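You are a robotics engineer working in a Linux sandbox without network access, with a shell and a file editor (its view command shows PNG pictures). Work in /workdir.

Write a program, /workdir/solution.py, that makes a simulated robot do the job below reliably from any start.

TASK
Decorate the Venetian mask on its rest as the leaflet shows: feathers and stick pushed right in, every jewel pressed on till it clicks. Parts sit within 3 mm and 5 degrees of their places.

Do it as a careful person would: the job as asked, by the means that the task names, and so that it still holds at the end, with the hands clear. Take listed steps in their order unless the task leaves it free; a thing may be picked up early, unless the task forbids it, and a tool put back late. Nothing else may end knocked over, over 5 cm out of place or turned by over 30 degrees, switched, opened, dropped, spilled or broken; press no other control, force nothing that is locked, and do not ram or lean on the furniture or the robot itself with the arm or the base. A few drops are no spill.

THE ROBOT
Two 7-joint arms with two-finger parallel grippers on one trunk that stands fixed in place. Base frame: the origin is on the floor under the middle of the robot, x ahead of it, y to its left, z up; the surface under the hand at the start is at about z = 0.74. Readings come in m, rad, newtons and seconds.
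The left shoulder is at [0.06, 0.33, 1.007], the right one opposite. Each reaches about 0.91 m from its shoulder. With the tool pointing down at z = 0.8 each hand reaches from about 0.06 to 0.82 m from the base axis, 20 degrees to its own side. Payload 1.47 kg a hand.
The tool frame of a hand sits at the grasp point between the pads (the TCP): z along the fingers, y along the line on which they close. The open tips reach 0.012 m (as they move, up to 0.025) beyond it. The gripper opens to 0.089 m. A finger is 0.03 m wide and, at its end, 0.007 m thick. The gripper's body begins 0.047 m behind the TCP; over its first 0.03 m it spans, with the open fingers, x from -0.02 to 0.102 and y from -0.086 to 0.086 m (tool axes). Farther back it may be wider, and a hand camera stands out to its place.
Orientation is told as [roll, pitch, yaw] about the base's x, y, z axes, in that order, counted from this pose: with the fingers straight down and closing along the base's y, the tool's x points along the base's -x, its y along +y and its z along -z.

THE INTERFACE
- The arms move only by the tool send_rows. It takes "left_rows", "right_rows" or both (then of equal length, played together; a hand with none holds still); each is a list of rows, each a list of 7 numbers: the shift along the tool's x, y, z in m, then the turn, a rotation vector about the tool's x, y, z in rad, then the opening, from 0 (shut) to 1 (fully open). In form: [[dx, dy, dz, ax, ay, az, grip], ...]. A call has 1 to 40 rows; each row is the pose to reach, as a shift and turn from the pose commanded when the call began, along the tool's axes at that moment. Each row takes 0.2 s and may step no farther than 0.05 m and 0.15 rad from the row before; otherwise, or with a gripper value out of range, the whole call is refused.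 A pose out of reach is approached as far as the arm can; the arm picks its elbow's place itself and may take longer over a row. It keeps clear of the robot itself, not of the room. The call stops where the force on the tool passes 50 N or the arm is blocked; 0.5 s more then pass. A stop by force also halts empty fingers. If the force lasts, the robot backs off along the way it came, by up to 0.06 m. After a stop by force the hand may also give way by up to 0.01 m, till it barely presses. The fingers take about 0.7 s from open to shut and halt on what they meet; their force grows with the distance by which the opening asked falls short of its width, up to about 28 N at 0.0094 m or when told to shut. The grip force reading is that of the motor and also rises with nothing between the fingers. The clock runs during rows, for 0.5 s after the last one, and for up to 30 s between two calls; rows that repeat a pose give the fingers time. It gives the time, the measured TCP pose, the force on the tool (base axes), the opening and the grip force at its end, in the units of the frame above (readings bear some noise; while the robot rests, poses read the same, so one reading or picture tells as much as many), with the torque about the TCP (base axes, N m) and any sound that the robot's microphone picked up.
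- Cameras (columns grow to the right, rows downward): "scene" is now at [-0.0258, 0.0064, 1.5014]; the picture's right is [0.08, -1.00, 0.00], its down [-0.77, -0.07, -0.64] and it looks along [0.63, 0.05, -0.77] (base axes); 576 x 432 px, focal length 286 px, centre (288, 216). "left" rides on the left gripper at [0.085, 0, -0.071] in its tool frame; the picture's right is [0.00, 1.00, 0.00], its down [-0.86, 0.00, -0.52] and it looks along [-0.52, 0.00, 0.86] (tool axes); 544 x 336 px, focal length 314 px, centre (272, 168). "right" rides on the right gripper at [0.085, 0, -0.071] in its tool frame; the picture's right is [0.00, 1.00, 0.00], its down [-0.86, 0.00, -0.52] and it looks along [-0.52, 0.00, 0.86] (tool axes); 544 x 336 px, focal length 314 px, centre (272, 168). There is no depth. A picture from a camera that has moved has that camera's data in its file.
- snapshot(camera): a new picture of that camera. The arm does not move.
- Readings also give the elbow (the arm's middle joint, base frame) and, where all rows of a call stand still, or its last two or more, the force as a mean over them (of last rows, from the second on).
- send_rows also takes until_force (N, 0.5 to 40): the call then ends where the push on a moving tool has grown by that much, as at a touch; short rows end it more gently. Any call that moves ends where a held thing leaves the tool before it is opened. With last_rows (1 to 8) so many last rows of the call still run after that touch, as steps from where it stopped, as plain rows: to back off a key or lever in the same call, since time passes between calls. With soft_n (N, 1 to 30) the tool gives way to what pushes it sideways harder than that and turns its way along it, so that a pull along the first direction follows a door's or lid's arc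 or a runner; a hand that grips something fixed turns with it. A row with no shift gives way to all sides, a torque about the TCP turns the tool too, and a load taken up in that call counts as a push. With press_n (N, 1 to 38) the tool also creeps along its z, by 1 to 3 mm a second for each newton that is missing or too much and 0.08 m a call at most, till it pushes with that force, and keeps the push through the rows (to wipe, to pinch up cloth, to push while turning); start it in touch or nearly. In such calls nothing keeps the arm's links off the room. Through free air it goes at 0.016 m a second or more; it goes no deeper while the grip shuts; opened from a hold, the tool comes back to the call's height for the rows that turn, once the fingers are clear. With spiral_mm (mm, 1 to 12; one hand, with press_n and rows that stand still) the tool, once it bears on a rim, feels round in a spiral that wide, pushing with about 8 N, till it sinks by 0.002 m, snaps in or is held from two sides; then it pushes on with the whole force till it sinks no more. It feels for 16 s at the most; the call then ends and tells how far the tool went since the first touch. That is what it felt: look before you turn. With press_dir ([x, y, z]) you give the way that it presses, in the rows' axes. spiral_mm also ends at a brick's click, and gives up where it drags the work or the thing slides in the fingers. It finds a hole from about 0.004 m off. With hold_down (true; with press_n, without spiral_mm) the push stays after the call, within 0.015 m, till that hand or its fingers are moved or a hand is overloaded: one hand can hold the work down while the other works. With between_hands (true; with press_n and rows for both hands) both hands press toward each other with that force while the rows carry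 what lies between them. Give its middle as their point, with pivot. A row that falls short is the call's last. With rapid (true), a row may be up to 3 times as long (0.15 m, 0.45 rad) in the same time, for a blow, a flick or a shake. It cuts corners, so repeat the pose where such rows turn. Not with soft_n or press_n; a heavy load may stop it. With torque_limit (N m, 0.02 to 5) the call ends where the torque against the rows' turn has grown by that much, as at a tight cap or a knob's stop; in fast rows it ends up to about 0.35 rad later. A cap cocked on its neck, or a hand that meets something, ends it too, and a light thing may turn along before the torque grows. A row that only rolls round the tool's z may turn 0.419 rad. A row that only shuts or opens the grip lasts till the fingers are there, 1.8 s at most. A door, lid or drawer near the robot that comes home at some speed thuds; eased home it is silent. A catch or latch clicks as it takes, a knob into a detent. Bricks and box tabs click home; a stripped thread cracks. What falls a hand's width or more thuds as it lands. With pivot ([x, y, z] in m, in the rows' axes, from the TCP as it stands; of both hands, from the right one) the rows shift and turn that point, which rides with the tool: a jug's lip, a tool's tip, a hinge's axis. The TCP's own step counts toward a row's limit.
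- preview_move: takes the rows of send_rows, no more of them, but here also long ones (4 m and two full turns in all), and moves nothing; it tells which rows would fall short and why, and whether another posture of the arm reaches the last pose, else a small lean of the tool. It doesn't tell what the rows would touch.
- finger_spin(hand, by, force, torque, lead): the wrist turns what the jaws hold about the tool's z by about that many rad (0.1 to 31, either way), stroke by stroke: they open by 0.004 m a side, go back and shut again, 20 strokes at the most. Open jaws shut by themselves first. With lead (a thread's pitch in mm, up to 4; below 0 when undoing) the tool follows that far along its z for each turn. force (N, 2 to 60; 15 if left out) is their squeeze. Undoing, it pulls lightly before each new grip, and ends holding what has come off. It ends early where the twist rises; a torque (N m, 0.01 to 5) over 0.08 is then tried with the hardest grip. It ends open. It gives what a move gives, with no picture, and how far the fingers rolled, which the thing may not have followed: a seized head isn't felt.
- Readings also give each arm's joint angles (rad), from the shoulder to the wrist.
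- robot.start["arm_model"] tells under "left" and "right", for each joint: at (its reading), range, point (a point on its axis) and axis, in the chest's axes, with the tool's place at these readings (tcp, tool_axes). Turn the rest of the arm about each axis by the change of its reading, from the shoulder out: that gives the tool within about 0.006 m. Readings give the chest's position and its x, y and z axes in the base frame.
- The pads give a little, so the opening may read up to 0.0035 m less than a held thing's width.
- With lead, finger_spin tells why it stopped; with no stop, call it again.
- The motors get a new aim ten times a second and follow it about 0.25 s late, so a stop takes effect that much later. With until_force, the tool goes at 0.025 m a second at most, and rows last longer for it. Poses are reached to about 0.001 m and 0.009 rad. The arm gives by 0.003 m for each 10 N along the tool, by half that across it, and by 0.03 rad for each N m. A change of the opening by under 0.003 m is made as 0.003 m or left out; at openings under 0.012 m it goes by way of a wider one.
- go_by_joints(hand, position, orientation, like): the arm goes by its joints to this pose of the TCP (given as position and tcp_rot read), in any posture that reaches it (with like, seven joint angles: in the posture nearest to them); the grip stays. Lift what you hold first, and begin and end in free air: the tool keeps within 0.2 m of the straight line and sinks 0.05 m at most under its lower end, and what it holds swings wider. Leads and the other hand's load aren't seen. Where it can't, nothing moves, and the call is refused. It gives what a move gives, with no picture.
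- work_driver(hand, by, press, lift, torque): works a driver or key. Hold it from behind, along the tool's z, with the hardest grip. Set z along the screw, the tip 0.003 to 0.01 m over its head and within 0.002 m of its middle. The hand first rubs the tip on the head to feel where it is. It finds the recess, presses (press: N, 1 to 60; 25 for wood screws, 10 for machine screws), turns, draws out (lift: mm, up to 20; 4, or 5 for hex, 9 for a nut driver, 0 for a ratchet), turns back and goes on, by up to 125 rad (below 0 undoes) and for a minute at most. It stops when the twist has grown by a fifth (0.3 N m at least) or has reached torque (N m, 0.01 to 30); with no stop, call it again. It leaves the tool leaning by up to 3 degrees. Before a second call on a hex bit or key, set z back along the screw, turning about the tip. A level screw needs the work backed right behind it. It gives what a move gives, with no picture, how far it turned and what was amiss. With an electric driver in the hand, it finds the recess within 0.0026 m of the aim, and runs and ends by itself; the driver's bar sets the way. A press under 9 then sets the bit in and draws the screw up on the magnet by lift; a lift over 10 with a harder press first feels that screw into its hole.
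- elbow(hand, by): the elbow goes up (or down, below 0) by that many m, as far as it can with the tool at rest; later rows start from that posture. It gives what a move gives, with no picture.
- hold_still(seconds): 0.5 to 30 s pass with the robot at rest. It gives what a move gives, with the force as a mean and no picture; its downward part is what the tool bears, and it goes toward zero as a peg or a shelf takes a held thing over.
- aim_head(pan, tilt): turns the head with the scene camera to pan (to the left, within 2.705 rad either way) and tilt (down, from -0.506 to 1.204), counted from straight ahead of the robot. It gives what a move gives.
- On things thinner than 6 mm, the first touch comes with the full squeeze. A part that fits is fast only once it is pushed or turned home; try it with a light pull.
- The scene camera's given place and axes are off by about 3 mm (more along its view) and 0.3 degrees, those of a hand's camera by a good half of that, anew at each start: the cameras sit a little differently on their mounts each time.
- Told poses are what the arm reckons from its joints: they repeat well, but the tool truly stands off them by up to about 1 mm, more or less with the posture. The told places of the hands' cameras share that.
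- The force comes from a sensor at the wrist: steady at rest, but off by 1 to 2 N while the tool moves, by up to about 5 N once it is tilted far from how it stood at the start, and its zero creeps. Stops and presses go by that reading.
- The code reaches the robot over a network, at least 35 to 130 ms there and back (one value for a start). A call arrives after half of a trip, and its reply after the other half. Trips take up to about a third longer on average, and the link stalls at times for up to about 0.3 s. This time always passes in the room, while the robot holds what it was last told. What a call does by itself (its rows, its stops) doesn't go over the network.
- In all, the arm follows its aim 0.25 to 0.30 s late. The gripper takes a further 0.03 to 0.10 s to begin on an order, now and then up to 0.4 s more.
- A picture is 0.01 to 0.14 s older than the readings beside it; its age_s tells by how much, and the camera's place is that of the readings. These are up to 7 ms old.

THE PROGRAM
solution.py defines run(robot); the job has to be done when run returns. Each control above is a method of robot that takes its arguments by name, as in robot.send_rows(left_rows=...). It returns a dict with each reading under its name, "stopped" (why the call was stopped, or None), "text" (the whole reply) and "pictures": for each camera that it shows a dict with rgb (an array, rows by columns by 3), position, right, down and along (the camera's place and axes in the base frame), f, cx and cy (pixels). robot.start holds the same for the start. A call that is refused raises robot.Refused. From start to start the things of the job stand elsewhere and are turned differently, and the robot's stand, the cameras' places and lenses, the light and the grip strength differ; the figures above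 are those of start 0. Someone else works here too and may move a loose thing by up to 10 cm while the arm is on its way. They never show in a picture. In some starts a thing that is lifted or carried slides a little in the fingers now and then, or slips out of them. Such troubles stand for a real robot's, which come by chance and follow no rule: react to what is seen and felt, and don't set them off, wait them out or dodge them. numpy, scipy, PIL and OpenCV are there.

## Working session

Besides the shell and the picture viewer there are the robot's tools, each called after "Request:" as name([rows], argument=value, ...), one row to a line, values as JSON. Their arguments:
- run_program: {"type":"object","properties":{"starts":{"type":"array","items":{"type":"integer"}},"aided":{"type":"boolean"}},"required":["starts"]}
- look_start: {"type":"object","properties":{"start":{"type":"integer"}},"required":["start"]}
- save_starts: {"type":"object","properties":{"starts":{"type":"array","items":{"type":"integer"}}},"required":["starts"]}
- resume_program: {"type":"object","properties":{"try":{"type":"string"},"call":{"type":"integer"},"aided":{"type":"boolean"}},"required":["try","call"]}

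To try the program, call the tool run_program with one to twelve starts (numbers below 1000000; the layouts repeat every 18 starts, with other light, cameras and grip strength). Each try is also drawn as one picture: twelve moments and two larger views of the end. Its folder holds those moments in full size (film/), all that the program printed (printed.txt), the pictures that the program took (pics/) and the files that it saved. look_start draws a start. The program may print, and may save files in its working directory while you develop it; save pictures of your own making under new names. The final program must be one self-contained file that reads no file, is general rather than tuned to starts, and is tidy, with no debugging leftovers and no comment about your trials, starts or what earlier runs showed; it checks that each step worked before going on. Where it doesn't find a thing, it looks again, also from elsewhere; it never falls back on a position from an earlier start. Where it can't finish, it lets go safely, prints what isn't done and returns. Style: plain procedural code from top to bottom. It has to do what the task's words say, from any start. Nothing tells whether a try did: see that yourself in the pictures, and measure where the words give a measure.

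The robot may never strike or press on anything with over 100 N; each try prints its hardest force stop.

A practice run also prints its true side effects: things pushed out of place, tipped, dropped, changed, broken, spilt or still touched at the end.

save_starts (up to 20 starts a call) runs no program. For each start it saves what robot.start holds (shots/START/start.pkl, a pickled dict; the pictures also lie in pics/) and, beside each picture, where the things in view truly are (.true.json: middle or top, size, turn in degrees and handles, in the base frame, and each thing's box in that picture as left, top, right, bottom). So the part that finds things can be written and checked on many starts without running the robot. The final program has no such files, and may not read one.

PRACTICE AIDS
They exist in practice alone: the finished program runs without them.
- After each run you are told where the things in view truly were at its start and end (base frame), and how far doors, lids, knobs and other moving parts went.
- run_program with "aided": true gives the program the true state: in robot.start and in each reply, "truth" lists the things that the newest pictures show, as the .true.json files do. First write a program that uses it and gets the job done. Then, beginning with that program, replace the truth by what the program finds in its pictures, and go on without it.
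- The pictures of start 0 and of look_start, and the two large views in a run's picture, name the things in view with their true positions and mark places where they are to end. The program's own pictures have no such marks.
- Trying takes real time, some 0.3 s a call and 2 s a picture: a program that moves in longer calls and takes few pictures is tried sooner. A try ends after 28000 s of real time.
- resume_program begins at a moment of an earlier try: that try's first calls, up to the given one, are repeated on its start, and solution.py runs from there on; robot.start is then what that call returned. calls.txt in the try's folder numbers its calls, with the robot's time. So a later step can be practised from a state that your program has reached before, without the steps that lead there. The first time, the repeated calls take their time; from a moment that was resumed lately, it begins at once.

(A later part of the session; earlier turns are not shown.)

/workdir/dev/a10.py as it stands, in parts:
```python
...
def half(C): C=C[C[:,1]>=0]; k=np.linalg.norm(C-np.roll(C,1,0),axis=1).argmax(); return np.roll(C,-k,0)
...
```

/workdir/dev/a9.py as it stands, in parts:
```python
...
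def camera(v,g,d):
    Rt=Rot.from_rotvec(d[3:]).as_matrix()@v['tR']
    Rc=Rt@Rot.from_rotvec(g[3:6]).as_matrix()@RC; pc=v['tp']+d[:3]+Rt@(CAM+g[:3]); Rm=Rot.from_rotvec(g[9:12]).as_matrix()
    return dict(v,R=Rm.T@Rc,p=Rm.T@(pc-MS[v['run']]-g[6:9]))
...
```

View /workdir/pics/a.png

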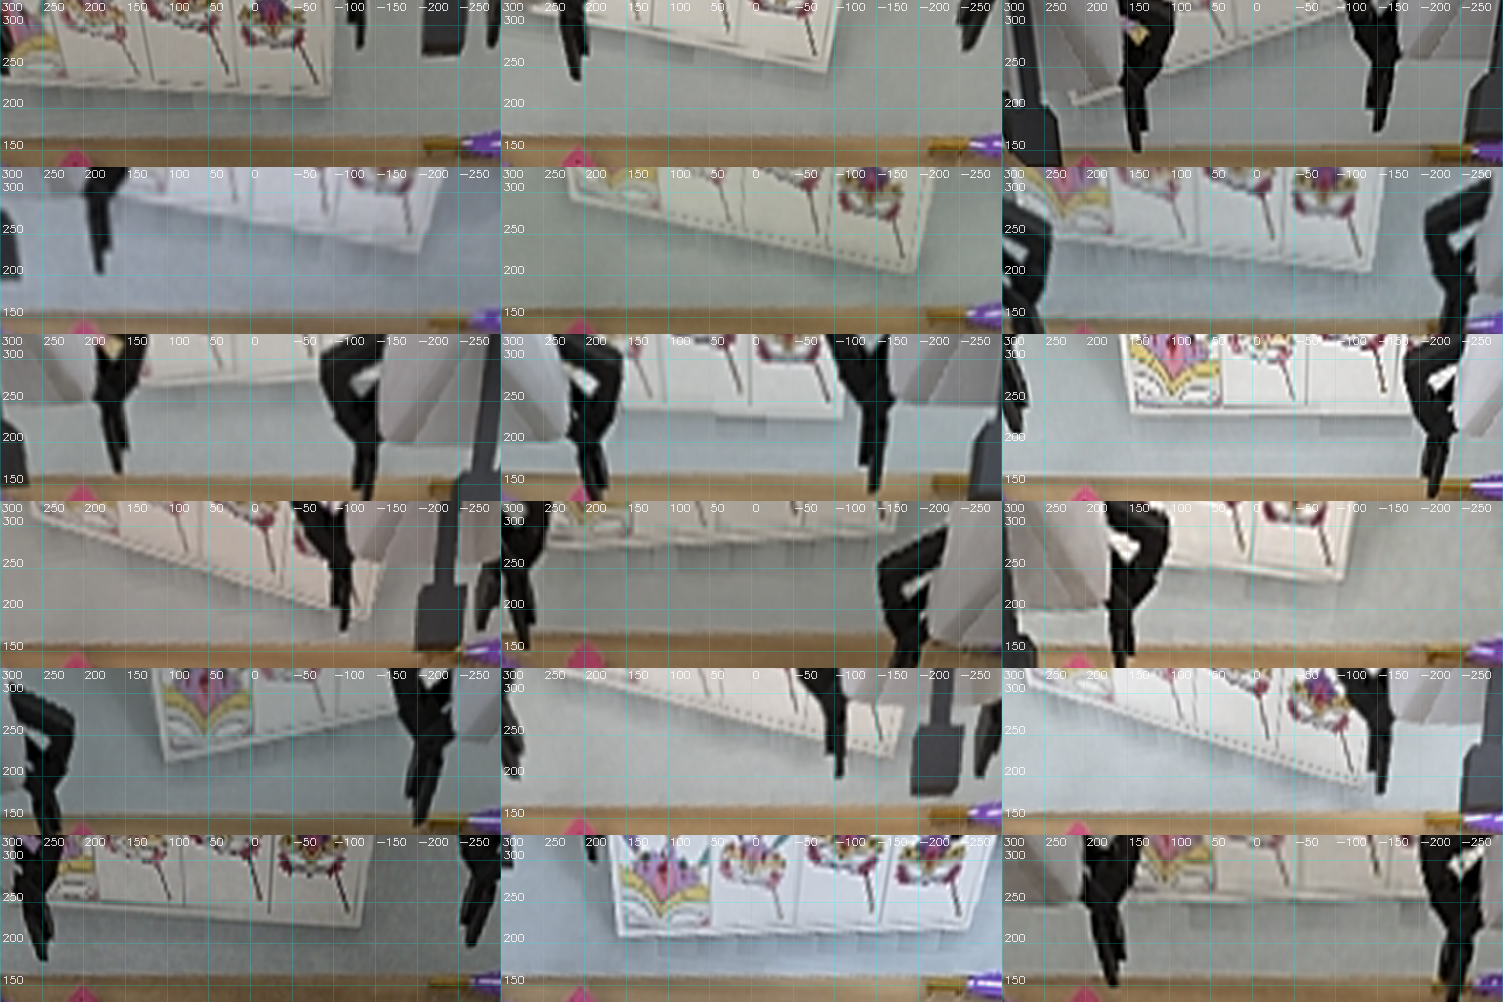

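```bash
cd /workdir/dev
cat > p1_kit.py <<'EOF'
"""Decorates the Venetian mask in the leaflet's order: stick and feathers, crown and brows,
frills and petal, then the jewels.

Every part is found by its colour and outline, first in the head camera and then in a hand
camera. The hand cameras are calibrated on the mask itself. Poses are 4 x 4 matrices in metres.
"""
import cv2
import numpy as np
from numpy.linalg import inv, norm
from scipy import ndimage
from scipy.optimize import least_squares
from scipy.spatial.transform import Rotation

MM = 0.001
DEG = np.pi / 180
UP = np.array([0.0, 0.0, 1.0])


class Trouble(Exception):
    """A step did not work out."""


# ---------------------------------------------------------------- geometry

def pose(at=(0, 0, 0), yaw=0.0, pitch=0.0, roll=0.0):
    T = np.eye(4)
    T[:3, :3] = Rotation.from_euler('xyz', [roll, pitch, yaw]).as_matrix()
    T[:3, 3] = at
    return T


def twist(x):
    """The pose for a shift x[:3] and a rotation vector x[3:6]."""
    T = np.eye(4)
    T[:3, :3] = cv2.Rodrigues(np.array(x[3:6], float))[0]
    T[:3, 3] = x[:3]
    return T


def untwist(T):
    return np.r_[T[:3, 3], Rotation.from_matrix(T[:3, :3]).as_rotvec()]


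def shifted(T, by):
    T = T.copy()
    T[:3, 3] += by
    return T


def raised(T, by):
    return shifted(T, UP * by)


def apply(T, points):
    return np.asarray(points) @ T[:3, :3].T + T[:3, 3]


def unit(v):
    return v / (norm(v, axis=-1, keepdims=True) + 1e-12)


def wrap(angle):
    return (angle + np.pi) % (2 * np.pi) - np.pi


def yaw_of(T):
    return np.arctan2(T[1, 0], T[0, 0])


def tilt_of(T):
    return np.arccos(np.clip(T[2, 2], -1, 1))


def ramp(x, zero, one):
    return np.clip((x - zero) / (one - zero), 0, 1)


def outline(text, mirror=False):
    """A polygon from 'x,y' pairs in mm; with mirror, the text gives its left half."""
    points = np.array([pair.split(',') for pair in text.split()], float) * MM
    return np.vstack([points, points[-2:0:-1] * [1, -1]]) if mirror else points


def circle(centre, radius, count=12):
    angle = np.arange(count) * 2 * np.pi / count
    return np.asarray(centre) + radius * np.c_[np.cos(angle), np.sin(angle)]


# ---------------------------------------------------------------- the kit
# The mask's frame lies in the middle of its top face: x toward the feathers, y to the left.

BOARD_Z, TABLE_Z, PLINTH = -26 * MM, -37 * MM, 8 * MM
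BOARD = outline('-189,-420 151,-420 151,420 -189,420')
CARD = 4 * MM

RIM = """61.7,0 61,14.1 60.3,18.4 57.4,28.2 53.7,36.8 47.1,47 40.2,54.9 32.4,61.9 30.4,65 29.5,67.3
    29.1,71.2 29,86.3 28.1,91.8 25.4,103 22.8,110.4 19.3,118.2 12.8,130.1 -3.3,122 -9.6,119.1
    -14.7,117.4 -26.6,114 -33.2,111.3 """
FACE = outline(RIM + """-30.7,106.7 -36.2,103.2 -42,98.6 -48,92.4 -51.6,86 -56.8,74.4 -60,63.1
    -60.3,55.8 -57.3,40.4 -56.2,29.7 -56.3,22.2 -57.6,15.6 -59.5,10.7 -62.4,5 -66.2,0""", True)
MASK = outline(RIM + '-45.2,102.8 -53.7,93.5 -61.2,77.4 -65.6,59 -61.4,23.5 -66.3,8.7 -73.8,0', True)
EYE = outline("""-14.3,89.6 -12.5,73.4 -12.5,67.1 -14.1,53.8 -15.3,48 -18.6,38 -22.7,30.7 -25.9,26.7
    -30.6,22.4 -39.1,17.4 -42,26.6 -43,31.8 -43.1,41.6 -41.4,52.3 -38.1,61.8 -32.5,71.7 -29.3,76.1
    -24.4,81.6""")
CROWN = outline("""101.7,0 96.4,4.5 88.1,10.7 83.3,13.9 80.3,15.2 77.7,16 69.6,16.4 73.1,20.9
    75.2,24.6 78.7,33.9 68.5,36.1 65.3,36.1 58.9,34.8 62.4,40.5 63.7,44.1 65.6,51.8 58.2,53.2
    55.2,53.3 45.9,51.1 50.2,59.1 53.7,69.8 46.7,69 43,68 34.8,64.6 27.5,50.2 23.4,42.8 17.9,33.6
    13.9,28.2 9.6,23.1 0.6,14.2 -7.3,7.7 -17.3,0""", True)
PETAL = outline("""68.2,0 57,10 49.3,16.3 45.9,18.5 41.6,20.4 35.5,22.2 31,23 25.7,23.1 19.3,21.8
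    15.8,20.5 9.5,17.2 -2.1,9.6 -13.4,0""", True)
BROW = outline("""37.7,125.8 35,124.4 31.9,122.1 29.2,119.3 24.9,113.7 21.6,122.5 19.4,126.5 14,133.6
    12.4,123 11.7,115.1 11.5,91.9 10.1,74.9 7.3,59.2 3.4,46.8 -0.5,38.3 -7,28.4 -14.2,20.7
    -19.2,15.8 -27.5,9.4 -40,1.4 -38,0.9 -18.2,0.9 -0.1,14.9 4.3,19.2 12.5,28.1 18.4,36.3 24.8,47.4
    32,62.1 40.8,77.2 35.6,76.4 31.8,74.4 41.5,92.8 43,97.2 45.8,108.7 39.9,106.6 37.6,105.4
    32.1,101 35.2,108.7 36.4,113.7""")
FRILL = outline("""-16.9,131.2 -24,124.4 -26,121.6 -28.2,115.5 -31.3,120 -36,124.4 -44.2,128.1
    -46.2,118.2 -46.4,113.5 -45.7,107.4 -50.8,109.4 -54.9,110.1 -61,109.6 -65.1,108.6 -62.4,98.6
    -58.5,91.2 -64.1,89.7 -66.4,88.3 -72.1,83 -65,74.6 -61.1,71.9 -53.2,68 -44.7,77.9 -37.5,85.8
    -30,92.7 -24.1,97 -11.2,104 -10.7,112.4 -11.1,118 -12.3,121.8""")

# A feather's or the stick's frame lies in the end that goes in, with x along it.
QUILL = outline('1,4 46,4 46,-4 1,-4')
VANE = outline("""46,0 46.5,1.5 50,3.9 56,6.9 64,9.7 74,12.2 85,13.8 96,14.4 106,14.2 116,13.2 126,11.1
    134,8.5 140,5.6 143.5,2.7 144.6,0""", True)
STICK = outline('0,0 0,4.5 139,4.5 145,7 150,5 152,0', True)

# The tops of the pegs.
PEGS = {name: np.array(top) * MM for name, top in {
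    'upper middle': (46.8, 0, 14), 'lower middle': (18.8, 0, 14),
    'left crown': (36.8, 38, 10), 'right crown': (36.8, -38, 10),
    'left inner brow': (10.8, 42, 10), 'right inner brow': (10.8, -42, 10),
    'left outer brow': (22.8, 91, 10), 'right outer brow': (22.8, -91, 10),
    'left frill': (-38.2, 98, 10), 'right frill': (-38.2, -98, 10),
    'left short': (-52.2, 82, 6), 'right short': (-52.2, -82, 6)}.items()}

# The middle of each socket's mouth, with x pointing out of it.
SOCKETS = {
    'stick': pose(np.array([-58.0, -104.7, -11.6]) * MM, -147.9 * DEG),
    'purple feather': pose(np.array([58.8, 49.25, -11.1]) * MM, 33.75 * DEG),
    'orange feather': pose(np.array([73.8, 0, -11.1]) * MM, 0),
    'teal feather': pose(np.array([58.8, -49.25, -11.1]) * MM, -33.75 * DEG)}

# Flat parts, drawn where they belong: colour, outline, pegs, layer, and the grip (x, y, heading,
# width). The grips put one pad along an edge and the other on a point opposite its middle.
FLATS = {
    'crown': ('purple', CROWN, ['upper middle', 'lower middle', 'left crown', 'right crown'], 1,
              (53.2, 46.7, 61.8, 53.5)),
    'left brow': ('yellow', BROW, ['left inner brow', 'left outer brow'], 1, (28.6, 105, 89.5, 34)),
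    'right brow': ('yellow', BROW * [1, -1], ['right inner brow', 'right outer brow'], 1,
                   (28.6, -105, -89.5, 34)),
    'left frill': ('pink', FRILL, ['left frill', 'left short'], 1, (-51.9, 96.3, 46.5, 36.3)),
    'right frill': ('pink', FRILL * [1, -1], ['right frill', 'right short'], 1,
                    (-51.9, -96.3, -46.5, 36.3)),
    'petal': ('pink', PETAL, ['upper middle', 'lower middle'], 2, (28.3, 0, 0, 46.2))}

# What the cameras look for: layers of (colour, height, thickness, outline, holes).
SHAPES = {'mask': [('white', 0, 0, FACE, [EYE, EYE * [1, -1]])],
          'stick': [('striped', 0, 0, STICK, [])]}
SHAPES.update({name: [(colour, 0, CARD, edge, [circle(PEGS[peg][:2], 2.35 * MM) for peg in pegs])]
               for name, (colour, edge, pegs, _, _) in FLATS.items()})
SHAPES.update({colour + ' feather': [(colour, 0, 0, VANE, []), ('gold', 4 * MM, 8 * MM, QUILL, [])]
               for colour in ('purple', 'orange', 'teal')})

# The jewel for each peg, in the leaflet's order.
JEWELS = {'lower middle': 'red', 'upper middle': 'pearl', 'right crown': 'green',
          'left crown': 'green', 'right inner brow': 'blue', 'left inner brow': 'blue',
          'right outer brow': 'blue', 'left outer brow': 'blue', 'right frill': 'teal',
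          'left frill': 'teal'}


EOF
cat > p2_motion.py <<'EOF'
# ---------------------------------------------------------------- the arms

DOWN = np.diag([-1.0, 1.0, -1.0, 1.0])
SIDE = {'left': 1, 'right': -1}
OTHER = {'left': 'right', 'right': 'left'}
WIDE = 88.8 * MM
MOUNT = pose((0.085, 0, -0.071), 90 * DEG, 0, -0.5434)

state = {}
arms = {'left': {}, 'right': {}}


def tip_length(opening):
    """How far the fingertips, which swing on links, reach beyond the TCP."""
    return np.sqrt(0.055 ** 2 - (0.0355 - (WIDE - opening) / 2) ** 2) - 0.030


def tool(tips, heading, lean=0.0, opening=0.0):
    """The tool's pose with its fingertips at a point. The camera looks along the heading,
    and a lean over 0 tips the wrist that way."""
    return pose(tips, heading, lean) @ DOWN @ pose((0, 0, -tip_length(opening)))


def angles(T):
    return Rotation.from_matrix((T @ DOWN)[:3, :3]).as_euler('xyz')


def from_shoulder(hand, point):
    """Level distance and bearing of a point from that arm's shoulder."""
    dx, dy = point[0] - 0.06, point[1] - 0.33 * SIDE[hand]
    return np.hypot(dx, dy), np.arctan2(dy, dx)


def wrist_room(hand, T):
    """How far the wrist stays from the end of its turn at this pose."""
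    return abs(wrap(angles(T)[2] - from_shoulder(hand, T[:3, 3])[1]))


def read(reply):
    state['reply'] = reply
    for hand, arm in arms.items():
        roll, pitch, yaw = reply[hand + '_tcp_rot']
        arm['at'] = pose(reply[hand + '_position'], yaw, pitch, roll) @ DOWN
        arm['force'] = np.array(reply[hand + '_contact_force'])
        arm['opening'] = reply[hand + '_opening']


def track_aim(hand, asked, stopped):
    """Rows count from the commanded pose, which is not told; it lies close to the measured one."""
    arm = arms[hand]
    load = max(0.0, norm(arm['force']) - 3)
    slack = (0.3 * MM if stopped else 0.6 * MM) + 0.3 * MM * load
    gap = asked[:3, 3] - arm['at'][:3, 3]
    turn = untwist(inv(arm['at']) @ asked)[3:]
    turn *= min(0.9, (0.005 + 0.002 * load) / (norm(turn) + 1e-9))
    if stopped or norm(gap) > 5 * MM + slack:
        gap = -arm['force'] * [0.15 * MM, 0.15 * MM, 0.3 * MM] * (load > 0)
    arm['aim'] = shifted(arm['at'] @ twist(np.r_[0, 0, 0, turn]), np.clip(gap, -slack, slack))


def between(hand, A, B, yaw, step):
    """Poses from A to B, turning the way round that the wrist allows; also the yaw reached."""
    a, b = angles(A), angles(B)
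    a[2] = yaw
    b[2] = yaw + wrap(b[2] - yaw)
    way = B[:3, 3] - A[:3, 3]
    middle = from_shoulder(hand, B[:3, 3])[1] + SIDE[hand] * np.pi
    if abs(b[2] - middle) > np.pi + (0.6 if abs(b[2] - a[2]) < 0.3 else 0.05):
        b[2] = middle + wrap(b[2] - middle)
    count = int(max(norm(way) / step, norm(b - a) / min(0.13, 12 * step))) + 1
    shares = np.arange(1, count + 1) / count
    return [pose(A[:3, 3] + way * s, *(a + (b - a) * s)[::-1]) @ DOWN for s in shares], b[2]


def move(hand, *targets, opening=None, step=35 * MM, rest=0, **options):
    """Moves through the targets; tells whether a touch ended the move."""
    arm = arms[hand]
    if opening is not None:
        arm['grip'] = float(np.clip(opening / WIDE, 0, 1))
    poses, yaw = [], arm['yaw']
    for A, B in zip((arm['aim'],) + targets, targets or (arm['aim'],)):
        more, yaw = between(hand, A, B, yaw, step)
        poses += more
    poses += poses[-1:] * rest
    for first in range(0, len(poses), 40):
        part = poses[first:first + 40]
        rows = [untwist(inv(arm['aim']) @ T).tolist() + [arm['grip']] for T in part]
        reply = state['robot'].send_rows(**{hand + '_rows': rows}, **options)
        read(reply)
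        track_aim(hand, part[-1], bool(reply['stopped']) or 'press_n' in options)
        note_yaw(hand)
        if reply['stopped'] and options:
            return True
        if reply['stopped']:
            raise Trouble(reply['stopped'])
        off = untwist(inv(arm['at']) @ part[-1])
        if not options and (norm(off[:3]) > 10 * MM or norm(off[3:]) > 0.06):
            raise Trouble(f'the {hand} arm fell short')
    return False


def note_yaw(hand):
    """Keeps the tool's yaw unwrapped, going by the last joint."""
    arm = arms[hand]
    last_joint = state['reply'][hand + '_joint angles'][6]
    about = from_shoulder(hand, arm['at'][:3, 3])[1] + SIDE[hand] * (np.pi + last_joint)
    arm['yaw'] = about + wrap(angles(arm['aim'])[2] - about)


def toward(hand, T):
    """The command that takes the measured pose to T."""
    return T @ inv(arms[hand]['at']) @ arms[hand]['aim']


def set_grip(hand, opening):
    move(hand, opening=opening, rest=1)


def travel(hand, T, opening=None, via=()):
    """Goes to a pose by way of a height that clears the mask and all that is on it."""
    def high(P):
        return raised(P, max(0.0, state['safe z'] - P[2, 3]))
    move(hand, high(arms[hand]['aim']), *map(high, via), high(T), T, opening=opening, rest=1)


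def park(hand):
    T = tool((0.30, 0.60 * SIDE[hand], 0.96), 110 * DEG * SIDE[hand])
    if norm(arms[hand]['at'][:3, 3] - T[:3, 3]) > 0.02:
        now = arms[hand]['aim']
        move(hand, raised(now, max(0.0, 0.90 - now[2, 3])), T)


def begin(robot):
    state.clear()
    state.update({'robot': robot, 'safe z': 0.86, 'done': []})
    read(robot.start)
    for hand, arm in arms.items():
        arm.update(aim=arm['at'], grip=1.0, mount=MOUNT)
        note_yaw(hand)


EOF
cat > dbg.py <<'EOF'

import pickle as _pk, time as _time
np.set_printoptions(precision=2, suppress=True, linewidth=170)
_log = {'f': None, 'n': 0, 'calls': 0}
def log(*a):
    if _log['f'] is None: _log['f'] = open('log.txt', 'w')
    _log['f'].write(f"[{_log['calls']}] " + ' '.join(str(x) for x in a) + '\n'); _log['f'].flush()
EOF
cat > t5.py <<'EOF'
def snap(cam, tag):
    r = state['robot'].snapshot(camera=cam)
    d = {k: v for k, v in {**state['reply'], **r}.items() if k != 'pictures'}
    d['pic'] = r['pictures'][cam]; d['cam'] = cam
    _pk.dump(d, open(f"s{_log['n']:03d}_{cam}_{tag.replace(' ','-')}.pkl", 'wb')); _log['n'] += 1
    for t in r.get('truth', []): TR[t['name'], tuple(np.round(t['centre'],2))] = t
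    if cam != 'scene': log(tag, untwist(inv(arms[cam]['at']) @ arms[cam]['aim'])*1e3, state['reply'][cam+'_joint angles'])
TR = {}
def run(robot):
    begin(robot)
    fr = [t for t in robot.start['truth'] if t['name'] == 'left pink frill'][0]['centre']
    M = pose([fr[0] + 0.011, fr[1] - 0.205, 0.777])
    park('left'); park('right')
    read(robot.aim_head(pan=0.0, tilt=0.98)); snap('scene', 'all')
    for hand in ('right', 'left'):
        s = SIDE[hand]; az = from_shoulder(hand, M[:3, 3])[1]
        for turn, h, ahead in ((300, 70, 0), (210, 70, 0), (120, 70, 0), (45, 25, 20)):
            y = az + s * turn * DEG
            travel(hand, tool(apply(M @ pose(yaw=y), [ahead*MM, 0, h*MM]), y), WIDE); snap(hand, 'cal')
        travel(hand, tool(apply(M, [-.025, 0, .02]), y), 0)
        move(hand, tool(apply(M, [-.025, 0, .005]), y))
        move(hand, tool(apply(M, [-.025, 0, -.006]), y), step=MM, until_force=2.5); snap(hand, 'touch'); log(arms[hand]['at'][2,3], arms[hand]['force'])
        if hand == 'right':
            L = [('purple feather', 129, -242, 90), ('orange feather', 75, -299, -90), ('teal feather', 21, -242, -90), ('stick', -144, -290, -90),
                 ('right brow', -49+25, -335-38, -90), ('right frill', -51-11, -205+3, -46)]
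        else:
            L = [('crown', 96, 377, 62), ('petal', 89, 198, 180), ('left brow', -8, 373, 90), ('left frill', -22, 202, 46)]
        for n, x, y, hd in L:
            travel(hand, tool(apply(M, [x*MM, y*MM, .025]), hd*DEG), 60*MM); snap(hand, n)
        if hand == 'left':
            for y in (0.26, 0.10, -0.08):
                travel(hand, tool(apply(M, [-.16, y, .08]), 180*DEG), WIDE); snap(hand, 'survey')
            for t in [t for t in TR.values() if 'jewel' in t['name'] or 'stud' in t['name']]:
                log(t['name'], t['centre'], t['size'], t['yaw'], t['tilt'], t['foot_top_z'])
                if t['tilt'] or t['centre'][2] < .752 or t['name'] not in state['done']:
                    state['done'].append(t['name'])
                    hd = from_shoulder(hand, t['centre'])[1] + np.random.uniform(.5, 3.5); c = np.array([*t['centre'][:2], t['foot_top_z'][0]])
                    travel(hand, tool(apply(pose(c, hd), [.05, 0, .065]), hd), WIDE); snap(hand, 'ja')
                    move(hand, tool(c + UP * .06, hd), tool(c + UP * .03, hd), rest=1); snap(hand, 'jb')
        park(hand)
EOF
cat p1_kit.py p2_motion.py dbg.py t5.py > ../solution.py
```

```text
(no output)
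```

Request:
run_program(starts=[4,5,7,24,31,32], aided=true)

```text
start 4: the program ran to its end; ended at 144 s after 81 calls; force stops 0; side effects: none; picture: runs/007_start4/film.png
truly, at the start (base frame, m): lilac crown middle [0.563, 0.41, 0.761], turned -90.0 degrees; pink petal middle [0.566, 0.278, 0.761], turned -90.0 degrees; left yellow brow middle [0.444, 0.415, 0.761], turned -90.0 degrees; left pink frill middle [0.466, 0.285, 0.761], turned -90.0 degrees; right yellow brow middle [0.428, -0.255, 0.761], turned -90.0 degrees; right pink frill middle [0.426, -0.125, 0.761], turned -90.0 degrees; purple feather middle [0.606, -0.198, 0.765], turned 180.0 degrees; orange feather middle [0.552, -0.255, 0.765], turned 180.0 degrees; teal feather middle [0.498, -0.198, 0.765], turned 180.0 degrees; gold stick middle [0.333, -0.231, 0.765], turned -180.0 degrees; red jewel middle [0.363, 0.142, 0.758], turned -90.0 degrees; green jewel middle [0.363, 0.187, 0.757], turned -90.0 degrees; blue jewel middle [0.353, 0.219, 0.757], turned 131.0 degrees; blue jewel middle [0.353, 0.286, 0.757], turned 77.0 degrees; teal jewel middle [0.355, 0.396, 0.757], turned -131.0 degrees; card mask middle [0.477, 0.08, 0.774], turned -90.0 degrees
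truly, at the end (base frame, m): lilac crown middle [0.563, 0.41, 0.761], turned -90.0 degrees; pink petal middle [0.566, 0.278, 0.761], turned -90.0 degrees; left yellow brow middle [0.444, 0.415, 0.761], turned -90.0 degrees; left pink frill middle [0.466, 0.285, 0.761], turned -90.0 degrees; right yellow brow middle [0.428, -0.255, 0.761], turned -90.0 degrees; right pink frill middle [0.426, -0.125, 0.761], turned -90.0 degrees; purple feather middle [0.606, -0.198, 0.765], turned 180.0 degrees; orange feather middle [0.552, -0.255, 0.765], turned 180.0 degrees; teal feather middle [0.498, -0.198, 0.765], turned 180.0 degrees; gold stick middle [0.333, -0.231, 0.765], turned -180.0 degrees; red jewel middle [0.363, 0.142, 0.758], turned -90.0 degrees; green jewel middle [0.363, 0.187, 0.757], turned -90.0 degrees; green jewel middle [0.276, 0.196, 0.746], turned 145.0 degrees; blue jewel middle [0.318, 0.232, 0.757], turned -90.0 degrees; blue jewel middle [0.353, 0.286, 0.757], turned 77.0 degrees; blue jewel middle [0.318, 0.277, 0.757], turned -90.0 degrees
truly, parts that move: brown carton left bottom flap turns from 90 (shut) to 0 (open) degrees: 0 at the start, 0 to 0 on the way, 0 at the end; brown carton front bottom flap turns from 90 (shut) to 0 (open) degrees: 0 at the start, 0 to 0 on the way, 0 at the end

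start 5: the program ran to its end; ended at 138 s after 84 calls; force stops 0; side effects: none; picture: runs/007_start5/film.png
truly, at the start (base frame, m): lilac crown middle [0.663, 0.36, 0.761], turned -90.0 degrees; pink petal middle [0.666, 0.228, 0.761], turned -90.0 degrees; left yellow brow middle [0.544, 0.365, 0.761], turned -90.0 degrees; left pink frill middle [0.566, 0.235, 0.761], turned -90.0 degrees; right yellow brow middle [0.528, -0.305, 0.761], turned -90.0 degrees; right pink frill middle [0.526, -0.175, 0.761], turned -90.0 degrees; purple feather middle [0.706, -0.248, 0.765], turned -180.0 degrees; orange feather middle [0.652, -0.305, 0.765], turned -180.0 degrees; teal feather middle [0.598, -0.248, 0.765], turned -180.0 degrees; gold stick middle [0.433, -0.281, 0.765], turned -180.0 degrees; red jewel middle [0.463, 0.092, 0.758], turned -90.0 degrees; white pearl stud middle [0.452, 0.315, 0.758], turned 90.0 degrees; green jewel middle [0.463, 0.137, 0.757], turned -90.0 degrees; green jewel middle [0.418, 0.137, 0.757], turned -90.0 degrees; blue jewel middle [0.463, 0.182, 0.757], turned -90.0 degrees; blue jewel middle [0.369, 0.177, 0.746], turned -32.0 degrees
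truly, at the end (base frame, m): lilac crown middle [0.663, 0.36, 0.761], turned -90.0 degrees; pink petal middle [0.666, 0.228, 0.761], turned -90.0 degrees; left yellow brow middle [0.544, 0.365, 0.761], turned -90.0 degrees; left pink frill middle [0.566, 0.235, 0.761], turned -90.0 degrees; right yellow brow middle [0.528, -0.305, 0.761], turned -90.0 degrees; right pink frill middle [0.526, -0.175, 0.761], turned -90.0 degrees; purple feather middle [0.706, -0.248, 0.765], turned -180.0 degrees; orange feather middle [0.652, -0.305, 0.765], turned -180.0 degrees; teal feather middle [0.598, -0.248, 0.765], turned -180.0 degrees; gold stick middle [0.433, -0.281, 0.765], turned -180.0 degrees; white pearl stud middle [0.452, 0.315, 0.758], turned 90.0 degrees; blue jewel middle [0.369, 0.177, 0.746], turned -32.0 degrees; blue jewel middle [0.463, 0.212, 0.757], turned -139.0 degrees; blue jewel middle [0.361, 0.23, 0.746], turned 101.0 degrees; teal jewel middle [0.365, 0.285, 0.746], turned -79.0 degrees; red tape gun middle [0.587, -0.736, 0.769], turned 10.0 degrees
truly, parts that move: brown carton left bottom flap turns from 90 (shut) to 0 (open) degrees: 0 at the start, 0 to 0 on the way, 0 at the end

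start 7: the program ran to its end; ended at 149 s after 80 calls; force stops 0; side effects: none; picture: runs/007_start7/film.png
truly, at the start (base frame, m): lilac crown middle [0.663, 0.36, 0.761], turned -90.0 degrees; pink petal middle [0.666, 0.228, 0.761], turned -90.0 degrees; left yellow brow middle [0.544, 0.365, 0.761], turned -90.0 degrees; left pink frill middle [0.566, 0.235, 0.761], turned -90.0 degrees; right yellow brow middle [0.528, -0.305, 0.761], turned -90.0 degrees; right pink frill middle [0.526, -0.175, 0.761], turned -90.0 degrees; purple feather middle [0.706, -0.248, 0.765], turned 180.0 degrees; orange feather middle [0.652, -0.305, 0.765], turned 180.0 degrees; teal feather middle [0.598, -0.248, 0.765], turned 180.0 degrees; gold stick middle [0.433, -0.281, 0.765], turned -180.0 degrees; red jewel middle [0.446, 0.054, 0.758], turned -111.0 degrees; white pearl stud middle [0.375, -0.017, 0.747], turned 1.0 degrees; green jewel middle [0.463, 0.137, 0.757], turned -90.0 degrees; green jewel middle [0.39, 0.149, 0.757], turned 50.0 degrees; blue jewel middle [0.463, 0.182, 0.757], turned -90.0 degrees; blue jewel middle [0.375, 0.186, 0.746], turned 21.0 degrees
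truly, at the end (base frame, m): lilac crown middle [0.663, 0.36, 0.761], turned -90.0 degrees; pink petal middle [0.666, 0.228, 0.761], turned -90.0 degrees; left yellow brow middle [0.544, 0.365, 0.761], turned -90.0 degrees; left pink frill middle [0.566, 0.235, 0.761], turned -90.0 degrees; right yellow brow middle [0.528, -0.305, 0.761], turned -90.0 degrees; right pink frill middle [0.526, -0.175, 0.761], turned -90.0 degrees; purple feather middle [0.706, -0.248, 0.765], turned -180.0 degrees; orange feather middle [0.652, -0.305, 0.765], turned -180.0 degrees; teal feather middle [0.598, -0.248, 0.765], turned -180.0 degrees; gold stick middle [0.433, -0.281, 0.765], turned -180.0 degrees; blue jewel middle [0.375, 0.186, 0.746], turned 21.0 degrees; blue jewel middle [0.463, 0.227, 0.757], turned -90.0 degrees; blue jewel middle [0.418, 0.227, 0.757], turned -90.0 degrees; teal jewel middle [0.463, 0.272, 0.757], turned -90.0 degrees; red tape gun middle [0.587, -0.736, 0.769], turned 10.0 degrees; brown carton left bottom flap middle [0.508, -0.91, 0.748], turned to 0.0 degrees (shut 90.0, open 0.0)
truly, parts that move: brown carton left bottom flap turns from 90 (shut) to 0 (open) degrees: 0 at the start, 0 to 0 on the way, 0 at the end

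start 24: the program ran to its end; ended at 148 s after 84 calls; force stops 0; side effects: none; picture: runs/007_start24/film.png
truly, at the start (base frame, m): lilac crown middle [0.613, 0.36, 0.761], turned -90.0 degrees; pink petal middle [0.616, 0.228, 0.761], turned -90.0 degrees; left yellow brow middle [0.494, 0.365, 0.761], turned -90.0 degrees; left pink frill middle [0.516, 0.235, 0.761], turned -90.0 degrees; right yellow brow middle [0.478, -0.305, 0.761], turned -90.0 degrees; right pink frill middle [0.476, -0.175, 0.761], turned -90.0 degrees; purple feather middle [0.656, -0.248, 0.765], turned -180.0 degrees; orange feather middle [0.602, -0.305, 0.765], turned -180.0 degrees; teal feather middle [0.548, -0.248, 0.765], turned -180.0 degrees; gold stick middle [0.383, -0.281, 0.765], turned -180.0 degrees; red jewel middle [0.413, 0.092, 0.758], turned -90.0 degrees; green jewel middle [0.413, 0.137, 0.757], turned -90.0 degrees; blue jewel middle [0.413, 0.182, 0.757], turned -90.0 degrees; blue jewel middle [0.378, 0.174, 0.757], turned 86.0 degrees; blue jewel middle [0.395, 0.239, 0.757], turned 102.0 degrees; teal jewel middle [0.405, 0.374, 0.757], turned -69.0 degrees
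truly, at the end (base frame, m): lilac crown middle [0.613, 0.36, 0.761], turned -90.0 degrees; pink petal middle [0.616, 0.228, 0.761], turned -90.0 degrees; left yellow brow middle [0.494, 0.365, 0.761], turned -90.0 degrees; left pink frill middle [0.516, 0.235, 0.761], turned -90.0 degrees; right yellow brow middle [0.478, -0.305, 0.761], turned -90.0 degrees; right pink frill middle [0.476, -0.175, 0.761], turned -90.0 degrees; purple feather middle [0.656, -0.248, 0.765], turned -180.0 degrees; orange feather middle [0.602, -0.305, 0.765], turned -180.0 degrees; teal feather middle [0.548, -0.248, 0.765], turned -180.0 degrees; gold stick middle [0.383, -0.281, 0.765], turned -180.0 degrees; red jewel middle [0.413, 0.092, 0.758], turned -90.0 degrees; green jewel middle [0.413, 0.137, 0.757], turned -90.0 degrees; blue jewel middle [0.413, 0.182, 0.757], turned -90.0 degrees; blue jewel middle [0.378, 0.174, 0.757], turned 86.0 degrees; blue jewel middle [0.395, 0.239, 0.757], turned 102.0 degrees; blue jewel middle [0.323, 0.214, 0.746], turned 77.0 degrees
truly, parts that move: brown carton left bottom flap turns from 90 (shut) to 0 (open) degrees: 0 at the start, 0 to 0 on the way, 0 at the end

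start 31: the program ran to its end; ended at 142 s after 81 calls; force stops 0; side effects: none; picture: runs/007_start31/film.png
truly, at the start (base frame, m): lilac crown middle [0.563, 0.41, 0.761], turned -90.0 degrees; pink petal middle [0.566, 0.278, 0.761], turned -90.0 degrees; left yellow brow middle [0.444, 0.415, 0.761], turned -90.0 degrees; left pink frill middle [0.466, 0.285, 0.761], turned -90.0 degrees; right yellow brow middle [0.428, -0.255, 0.761], turned -90.0 degrees; right pink frill middle [0.426, -0.125, 0.761], turned -90.0 degrees; purple feather middle [0.606, -0.198, 0.765], turned 180.0 degrees; orange feather middle [0.552, -0.255, 0.765], turned 180.0 degrees; teal feather middle [0.498, -0.198, 0.765], turned 180.0 degrees; gold stick middle [0.333, -0.231, 0.765], turned -180.0 degrees; red jewel middle [0.363, 0.142, 0.758], turned -90.0 degrees; green jewel middle [0.363, 0.187, 0.757], turned -90.0 degrees; blue jewel middle [0.363, 0.232, 0.757], turned -90.0 degrees; blue jewel middle [0.399, 0.295, 0.757], turned 70.0 degrees; teal jewel middle [0.375, 0.341, 0.757], turned 146.0 degrees; card mask middle [0.477, 0.08, 0.774], turned -90.0 degrees
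truly, at the end (base frame, m): lilac crown middle [0.563, 0.41, 0.761], turned -90.0 degrees; pink petal middle [0.566, 0.278, 0.761], turned -90.0 degrees; left yellow brow middle [0.444, 0.415, 0.761], turned -90.0 degrees; left pink frill middle [0.466, 0.285, 0.761], turned -90.0 degrees; right yellow brow middle [0.428, -0.255, 0.761], turned -90.0 degrees; right pink frill middle [0.426, -0.125, 0.761], turned -90.0 degrees; purple feather middle [0.606, -0.198, 0.765], turned 180.0 degrees; orange feather middle [0.552, -0.255, 0.765], turned 180.0 degrees; teal feather middle [0.498, -0.198, 0.765], turned 180.0 degrees; gold stick middle [0.333, -0.231, 0.765], turned 180.0 degrees; red jewel middle [0.363, 0.142, 0.758], turned -90.0 degrees; green jewel middle [0.296, 0.193, 0.757], turned -68.0 degrees; blue jewel middle [0.269, 0.275, 0.746], turned 0.0 degrees; blue jewel middle [0.318, 0.277, 0.757], turned -90.0 degrees; teal jewel middle [0.293, 0.316, 0.757], turned 20.0 degrees; red tape gun middle [0.487, -0.686, 0.769], turned 10.0 degrees
truly, parts that move: brown carton left bottom flap turns from 90 (shut) to 0 (open) degrees: 0 at the start, 0 to 0 on the way, 0 at the end; brown carton front bottom flap turns from 90 (shut) to 0 (open) degrees: 0 at the start, 0 to 0 on the way, 0 at the end

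start 32: the program ran to its end; ended at 155 s after 77 calls; force stops 0; side effects: none; picture: runs/007_start32/film.png
truly, at the start (base frame, m): lilac crown middle [0.563, 0.41, 0.761], turned -90.0 degrees; pink petal middle [0.566, 0.278, 0.761], turned -90.0 degrees; left yellow brow middle [0.444, 0.415, 0.761], turned -90.0 degrees; left pink frill middle [0.466, 0.285, 0.761], turned -90.0 degrees; right yellow brow middle [0.428, -0.255, 0.761], turned -90.0 degrees; right pink frill middle [0.426, -0.125, 0.761], turned -90.0 degrees; purple feather middle [0.606, -0.198, 0.765], turned 180.0 degrees; orange feather middle [0.552, -0.255, 0.765], turned 180.0 degrees; teal feather middle [0.498, -0.198, 0.765], turned 180.0 degrees; gold stick middle [0.333, -0.231, 0.765], turned -180.0 degrees; red jewel middle [0.343, 0.13, 0.758], turned 126.0 degrees; green jewel middle [0.363, 0.187, 0.757], turned -90.0 degrees; blue jewel middle [0.363, 0.232, 0.757], turned -90.0 degrees; blue jewel middle [0.377, 0.311, 0.757], turned -96.0 degrees; teal jewel middle [0.367, 0.384, 0.757], turned 9.0 degrees; card mask middle [0.477, 0.08, 0.774], turned -90.0 degrees
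truly, at the end (base frame, m): lilac crown middle [0.563, 0.41, 0.761], turned -90.0 degrees; pink petal middle [0.566, 0.278, 0.761], turned -90.0 degrees; left yellow brow middle [0.444, 0.415, 0.761], turned -90.0 degrees; left pink frill middle [0.466, 0.285, 0.761], turned -90.0 degrees; right yellow brow middle [0.428, -0.255, 0.761], turned -90.0 degrees; right pink frill middle [0.426, -0.125, 0.761], turned -90.0 degrees; purple feather middle [0.606, -0.198, 0.765], turned 180.0 degrees; orange feather middle [0.552, -0.255, 0.765], turned 180.0 degrees; teal feather middle [0.498, -0.198, 0.765], turned 180.0 degrees; gold stick middle [0.333, -0.231, 0.765], turned -180.0 degrees; red jewel middle [0.343, 0.13, 0.758], turned 126.0 degrees; white pearl stud middle [0.259, 0.211, 0.746], turned -27.0 degrees; green jewel middle [0.363, 0.187, 0.757], turned -90.0 degrees; green jewel middle [0.318, 0.187, 0.757], turned -90.0 degrees; blue jewel middle [0.318, 0.232, 0.757], turned -90.0 degrees; blue jewel middle [0.317, 0.299, 0.757], turned -124.0 degrees
truly, parts that move: brown carton left bottom flap turns from 90 (shut) to 0 (open) degrees: 0 at the start, 0 to 0 on the way, 0 at the end; brown carton front bottom flap turns from 90 (shut) to 0 (open) degrees: 0 at the start, 0 to 0 on the way, 0 at the end
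```

```bash
cd /workdir && ls -la . dev runs
```

```text
.:
total 48
drwxr-xr-x  7 agent agent  4096 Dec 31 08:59 .
drwxr-xr-x 22 root  root   4096 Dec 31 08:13 ..
drwxr-xr-x  2 agent agent  4096 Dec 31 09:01 dev
drwxr-xr-x  2 agent agent  4096 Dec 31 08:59 pics
drwxr-xr-x 14 agent agent  4096 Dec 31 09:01 runs
drwxr-xr-x 20 agent agent  4096 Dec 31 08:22 shots
-rw-r--r--  1 agent agent 15850 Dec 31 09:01 solution.py
drwxr-xr-x  3 agent agent  4096 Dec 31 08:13 start0

dev:
total 387552
drwxr-xr-x 2 agent agent      4096 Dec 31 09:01 .
drwxr-xr-x 7 agent agent      4096 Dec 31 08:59 ..
-rw-r--r-- 1 agent agent       732 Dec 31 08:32 a1.py
-rw-r--r-- 1 agent agent      2996 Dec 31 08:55 a10.py
-rw-r--r-- 1 agent agent      1217 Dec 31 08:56 a11.py
-rw-r--r-- 1 agent agent       456 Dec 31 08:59 a12.py
-rw-r--r-- 1 agent agent       746 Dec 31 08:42 a2.py
-rw-r--r-- 1 agent agent      1826 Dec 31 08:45 a3.py
-rw-r--r-- 1 agent agent       879 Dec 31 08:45 a4.py
-rw-r--r-- 1 agent agent      2203 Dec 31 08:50 a5.py
-rw-r--r-- 1 agent agent       176 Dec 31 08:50 a6.py
-rw-r--r-- 1 agent agent       383 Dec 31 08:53 a7.py
-rw-r--r-- 1 agent agent      2751 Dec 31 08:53 a8.py
-rw-r--r-- 1 agent agent      1749 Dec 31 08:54 a9.py
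-rw-r--r-- 1 agent agent      1406 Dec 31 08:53 c0.py
-rw-r--r-- 1 agent agent       683 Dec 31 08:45 cal0.pkl
-rw-r--r-- 1 agent agent 127218402 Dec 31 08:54 cal2.pkl
-rw-r--r-- 1 agent agent       310 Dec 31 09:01 dbg.py
-rw-r--r-- 1 agent agent      2815 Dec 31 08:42 lib0.py
-rw-r--r-- 1 agent agent 138523726 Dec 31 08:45 mask0.pkl
-rw-r--r-- 1 agent agent  89648312 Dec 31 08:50 mask1.pkl
-rw-r--r-- 1 agent agent  30295390 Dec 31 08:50 maskortho.pkl
-rw-r--r-- 1 agent agent       740 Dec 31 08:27 mont.py
-rw-r--r-- 1 agent agent  11028864 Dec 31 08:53 ov.pkl
-rw-r--r-- 1 agent agent      7436 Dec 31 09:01 p1_kit.py
-rw-r--r-- 1 agent agent      5338 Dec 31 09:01 p2_motion.py
-rw-r--r-- 1 agent agent       164 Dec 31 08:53 sym.pkl
-rw-r--r-- 1 agent agent       992 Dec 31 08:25 t1.py
-rw-r--r-- 1 agent agent      1043 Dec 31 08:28 t2.py
-rw-r--r-- 1 agent agent      1892 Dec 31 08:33 t3.py
-rw-r--r-- 1 agent agent      1221 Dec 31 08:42 t4.py
-rw-r--r-- 1 agent agent      2766 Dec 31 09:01 t5.py
-rw-r--r-- 1 agent agent      2989 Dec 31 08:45 v0.py

runs:
total 56
drwxr-xr-x 14 agent agent 4096 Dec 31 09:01 .
drwxr-xr-x  7 agent agent 4096 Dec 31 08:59 ..
drwxr-xr-x  3 agent agent 4096 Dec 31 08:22 002_start1
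drwxr-xr-x  4 agent agent 4096 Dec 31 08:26 003_start0
drwxr-xr-x  4 agent agent 4096 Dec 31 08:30 004_start0
drwxr-xr-x  4 agent agent 4096 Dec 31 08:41 005_start7
drwxr-xr-x  4 agent agent 4096 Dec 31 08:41 005_start8
drwxr-xr-x  4 agent agent 4096 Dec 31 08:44 006_start8
drwxr-xr-x  4 agent agent 4096 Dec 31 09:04 007_start24
drwxr-xr-x  4 agent agent 4096 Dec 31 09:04 007_start31
drwxr-xr-x  4 agent agent 4096 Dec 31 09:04 007_start32
drwxr-xr-x  4 agent agent 4096 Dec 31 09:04 007_start4
drwxr-xr-x  4 agent agent 4096 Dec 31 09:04 007_start5
drwxr-xr-x  4 agent agent 4096 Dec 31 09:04 007_start7
```

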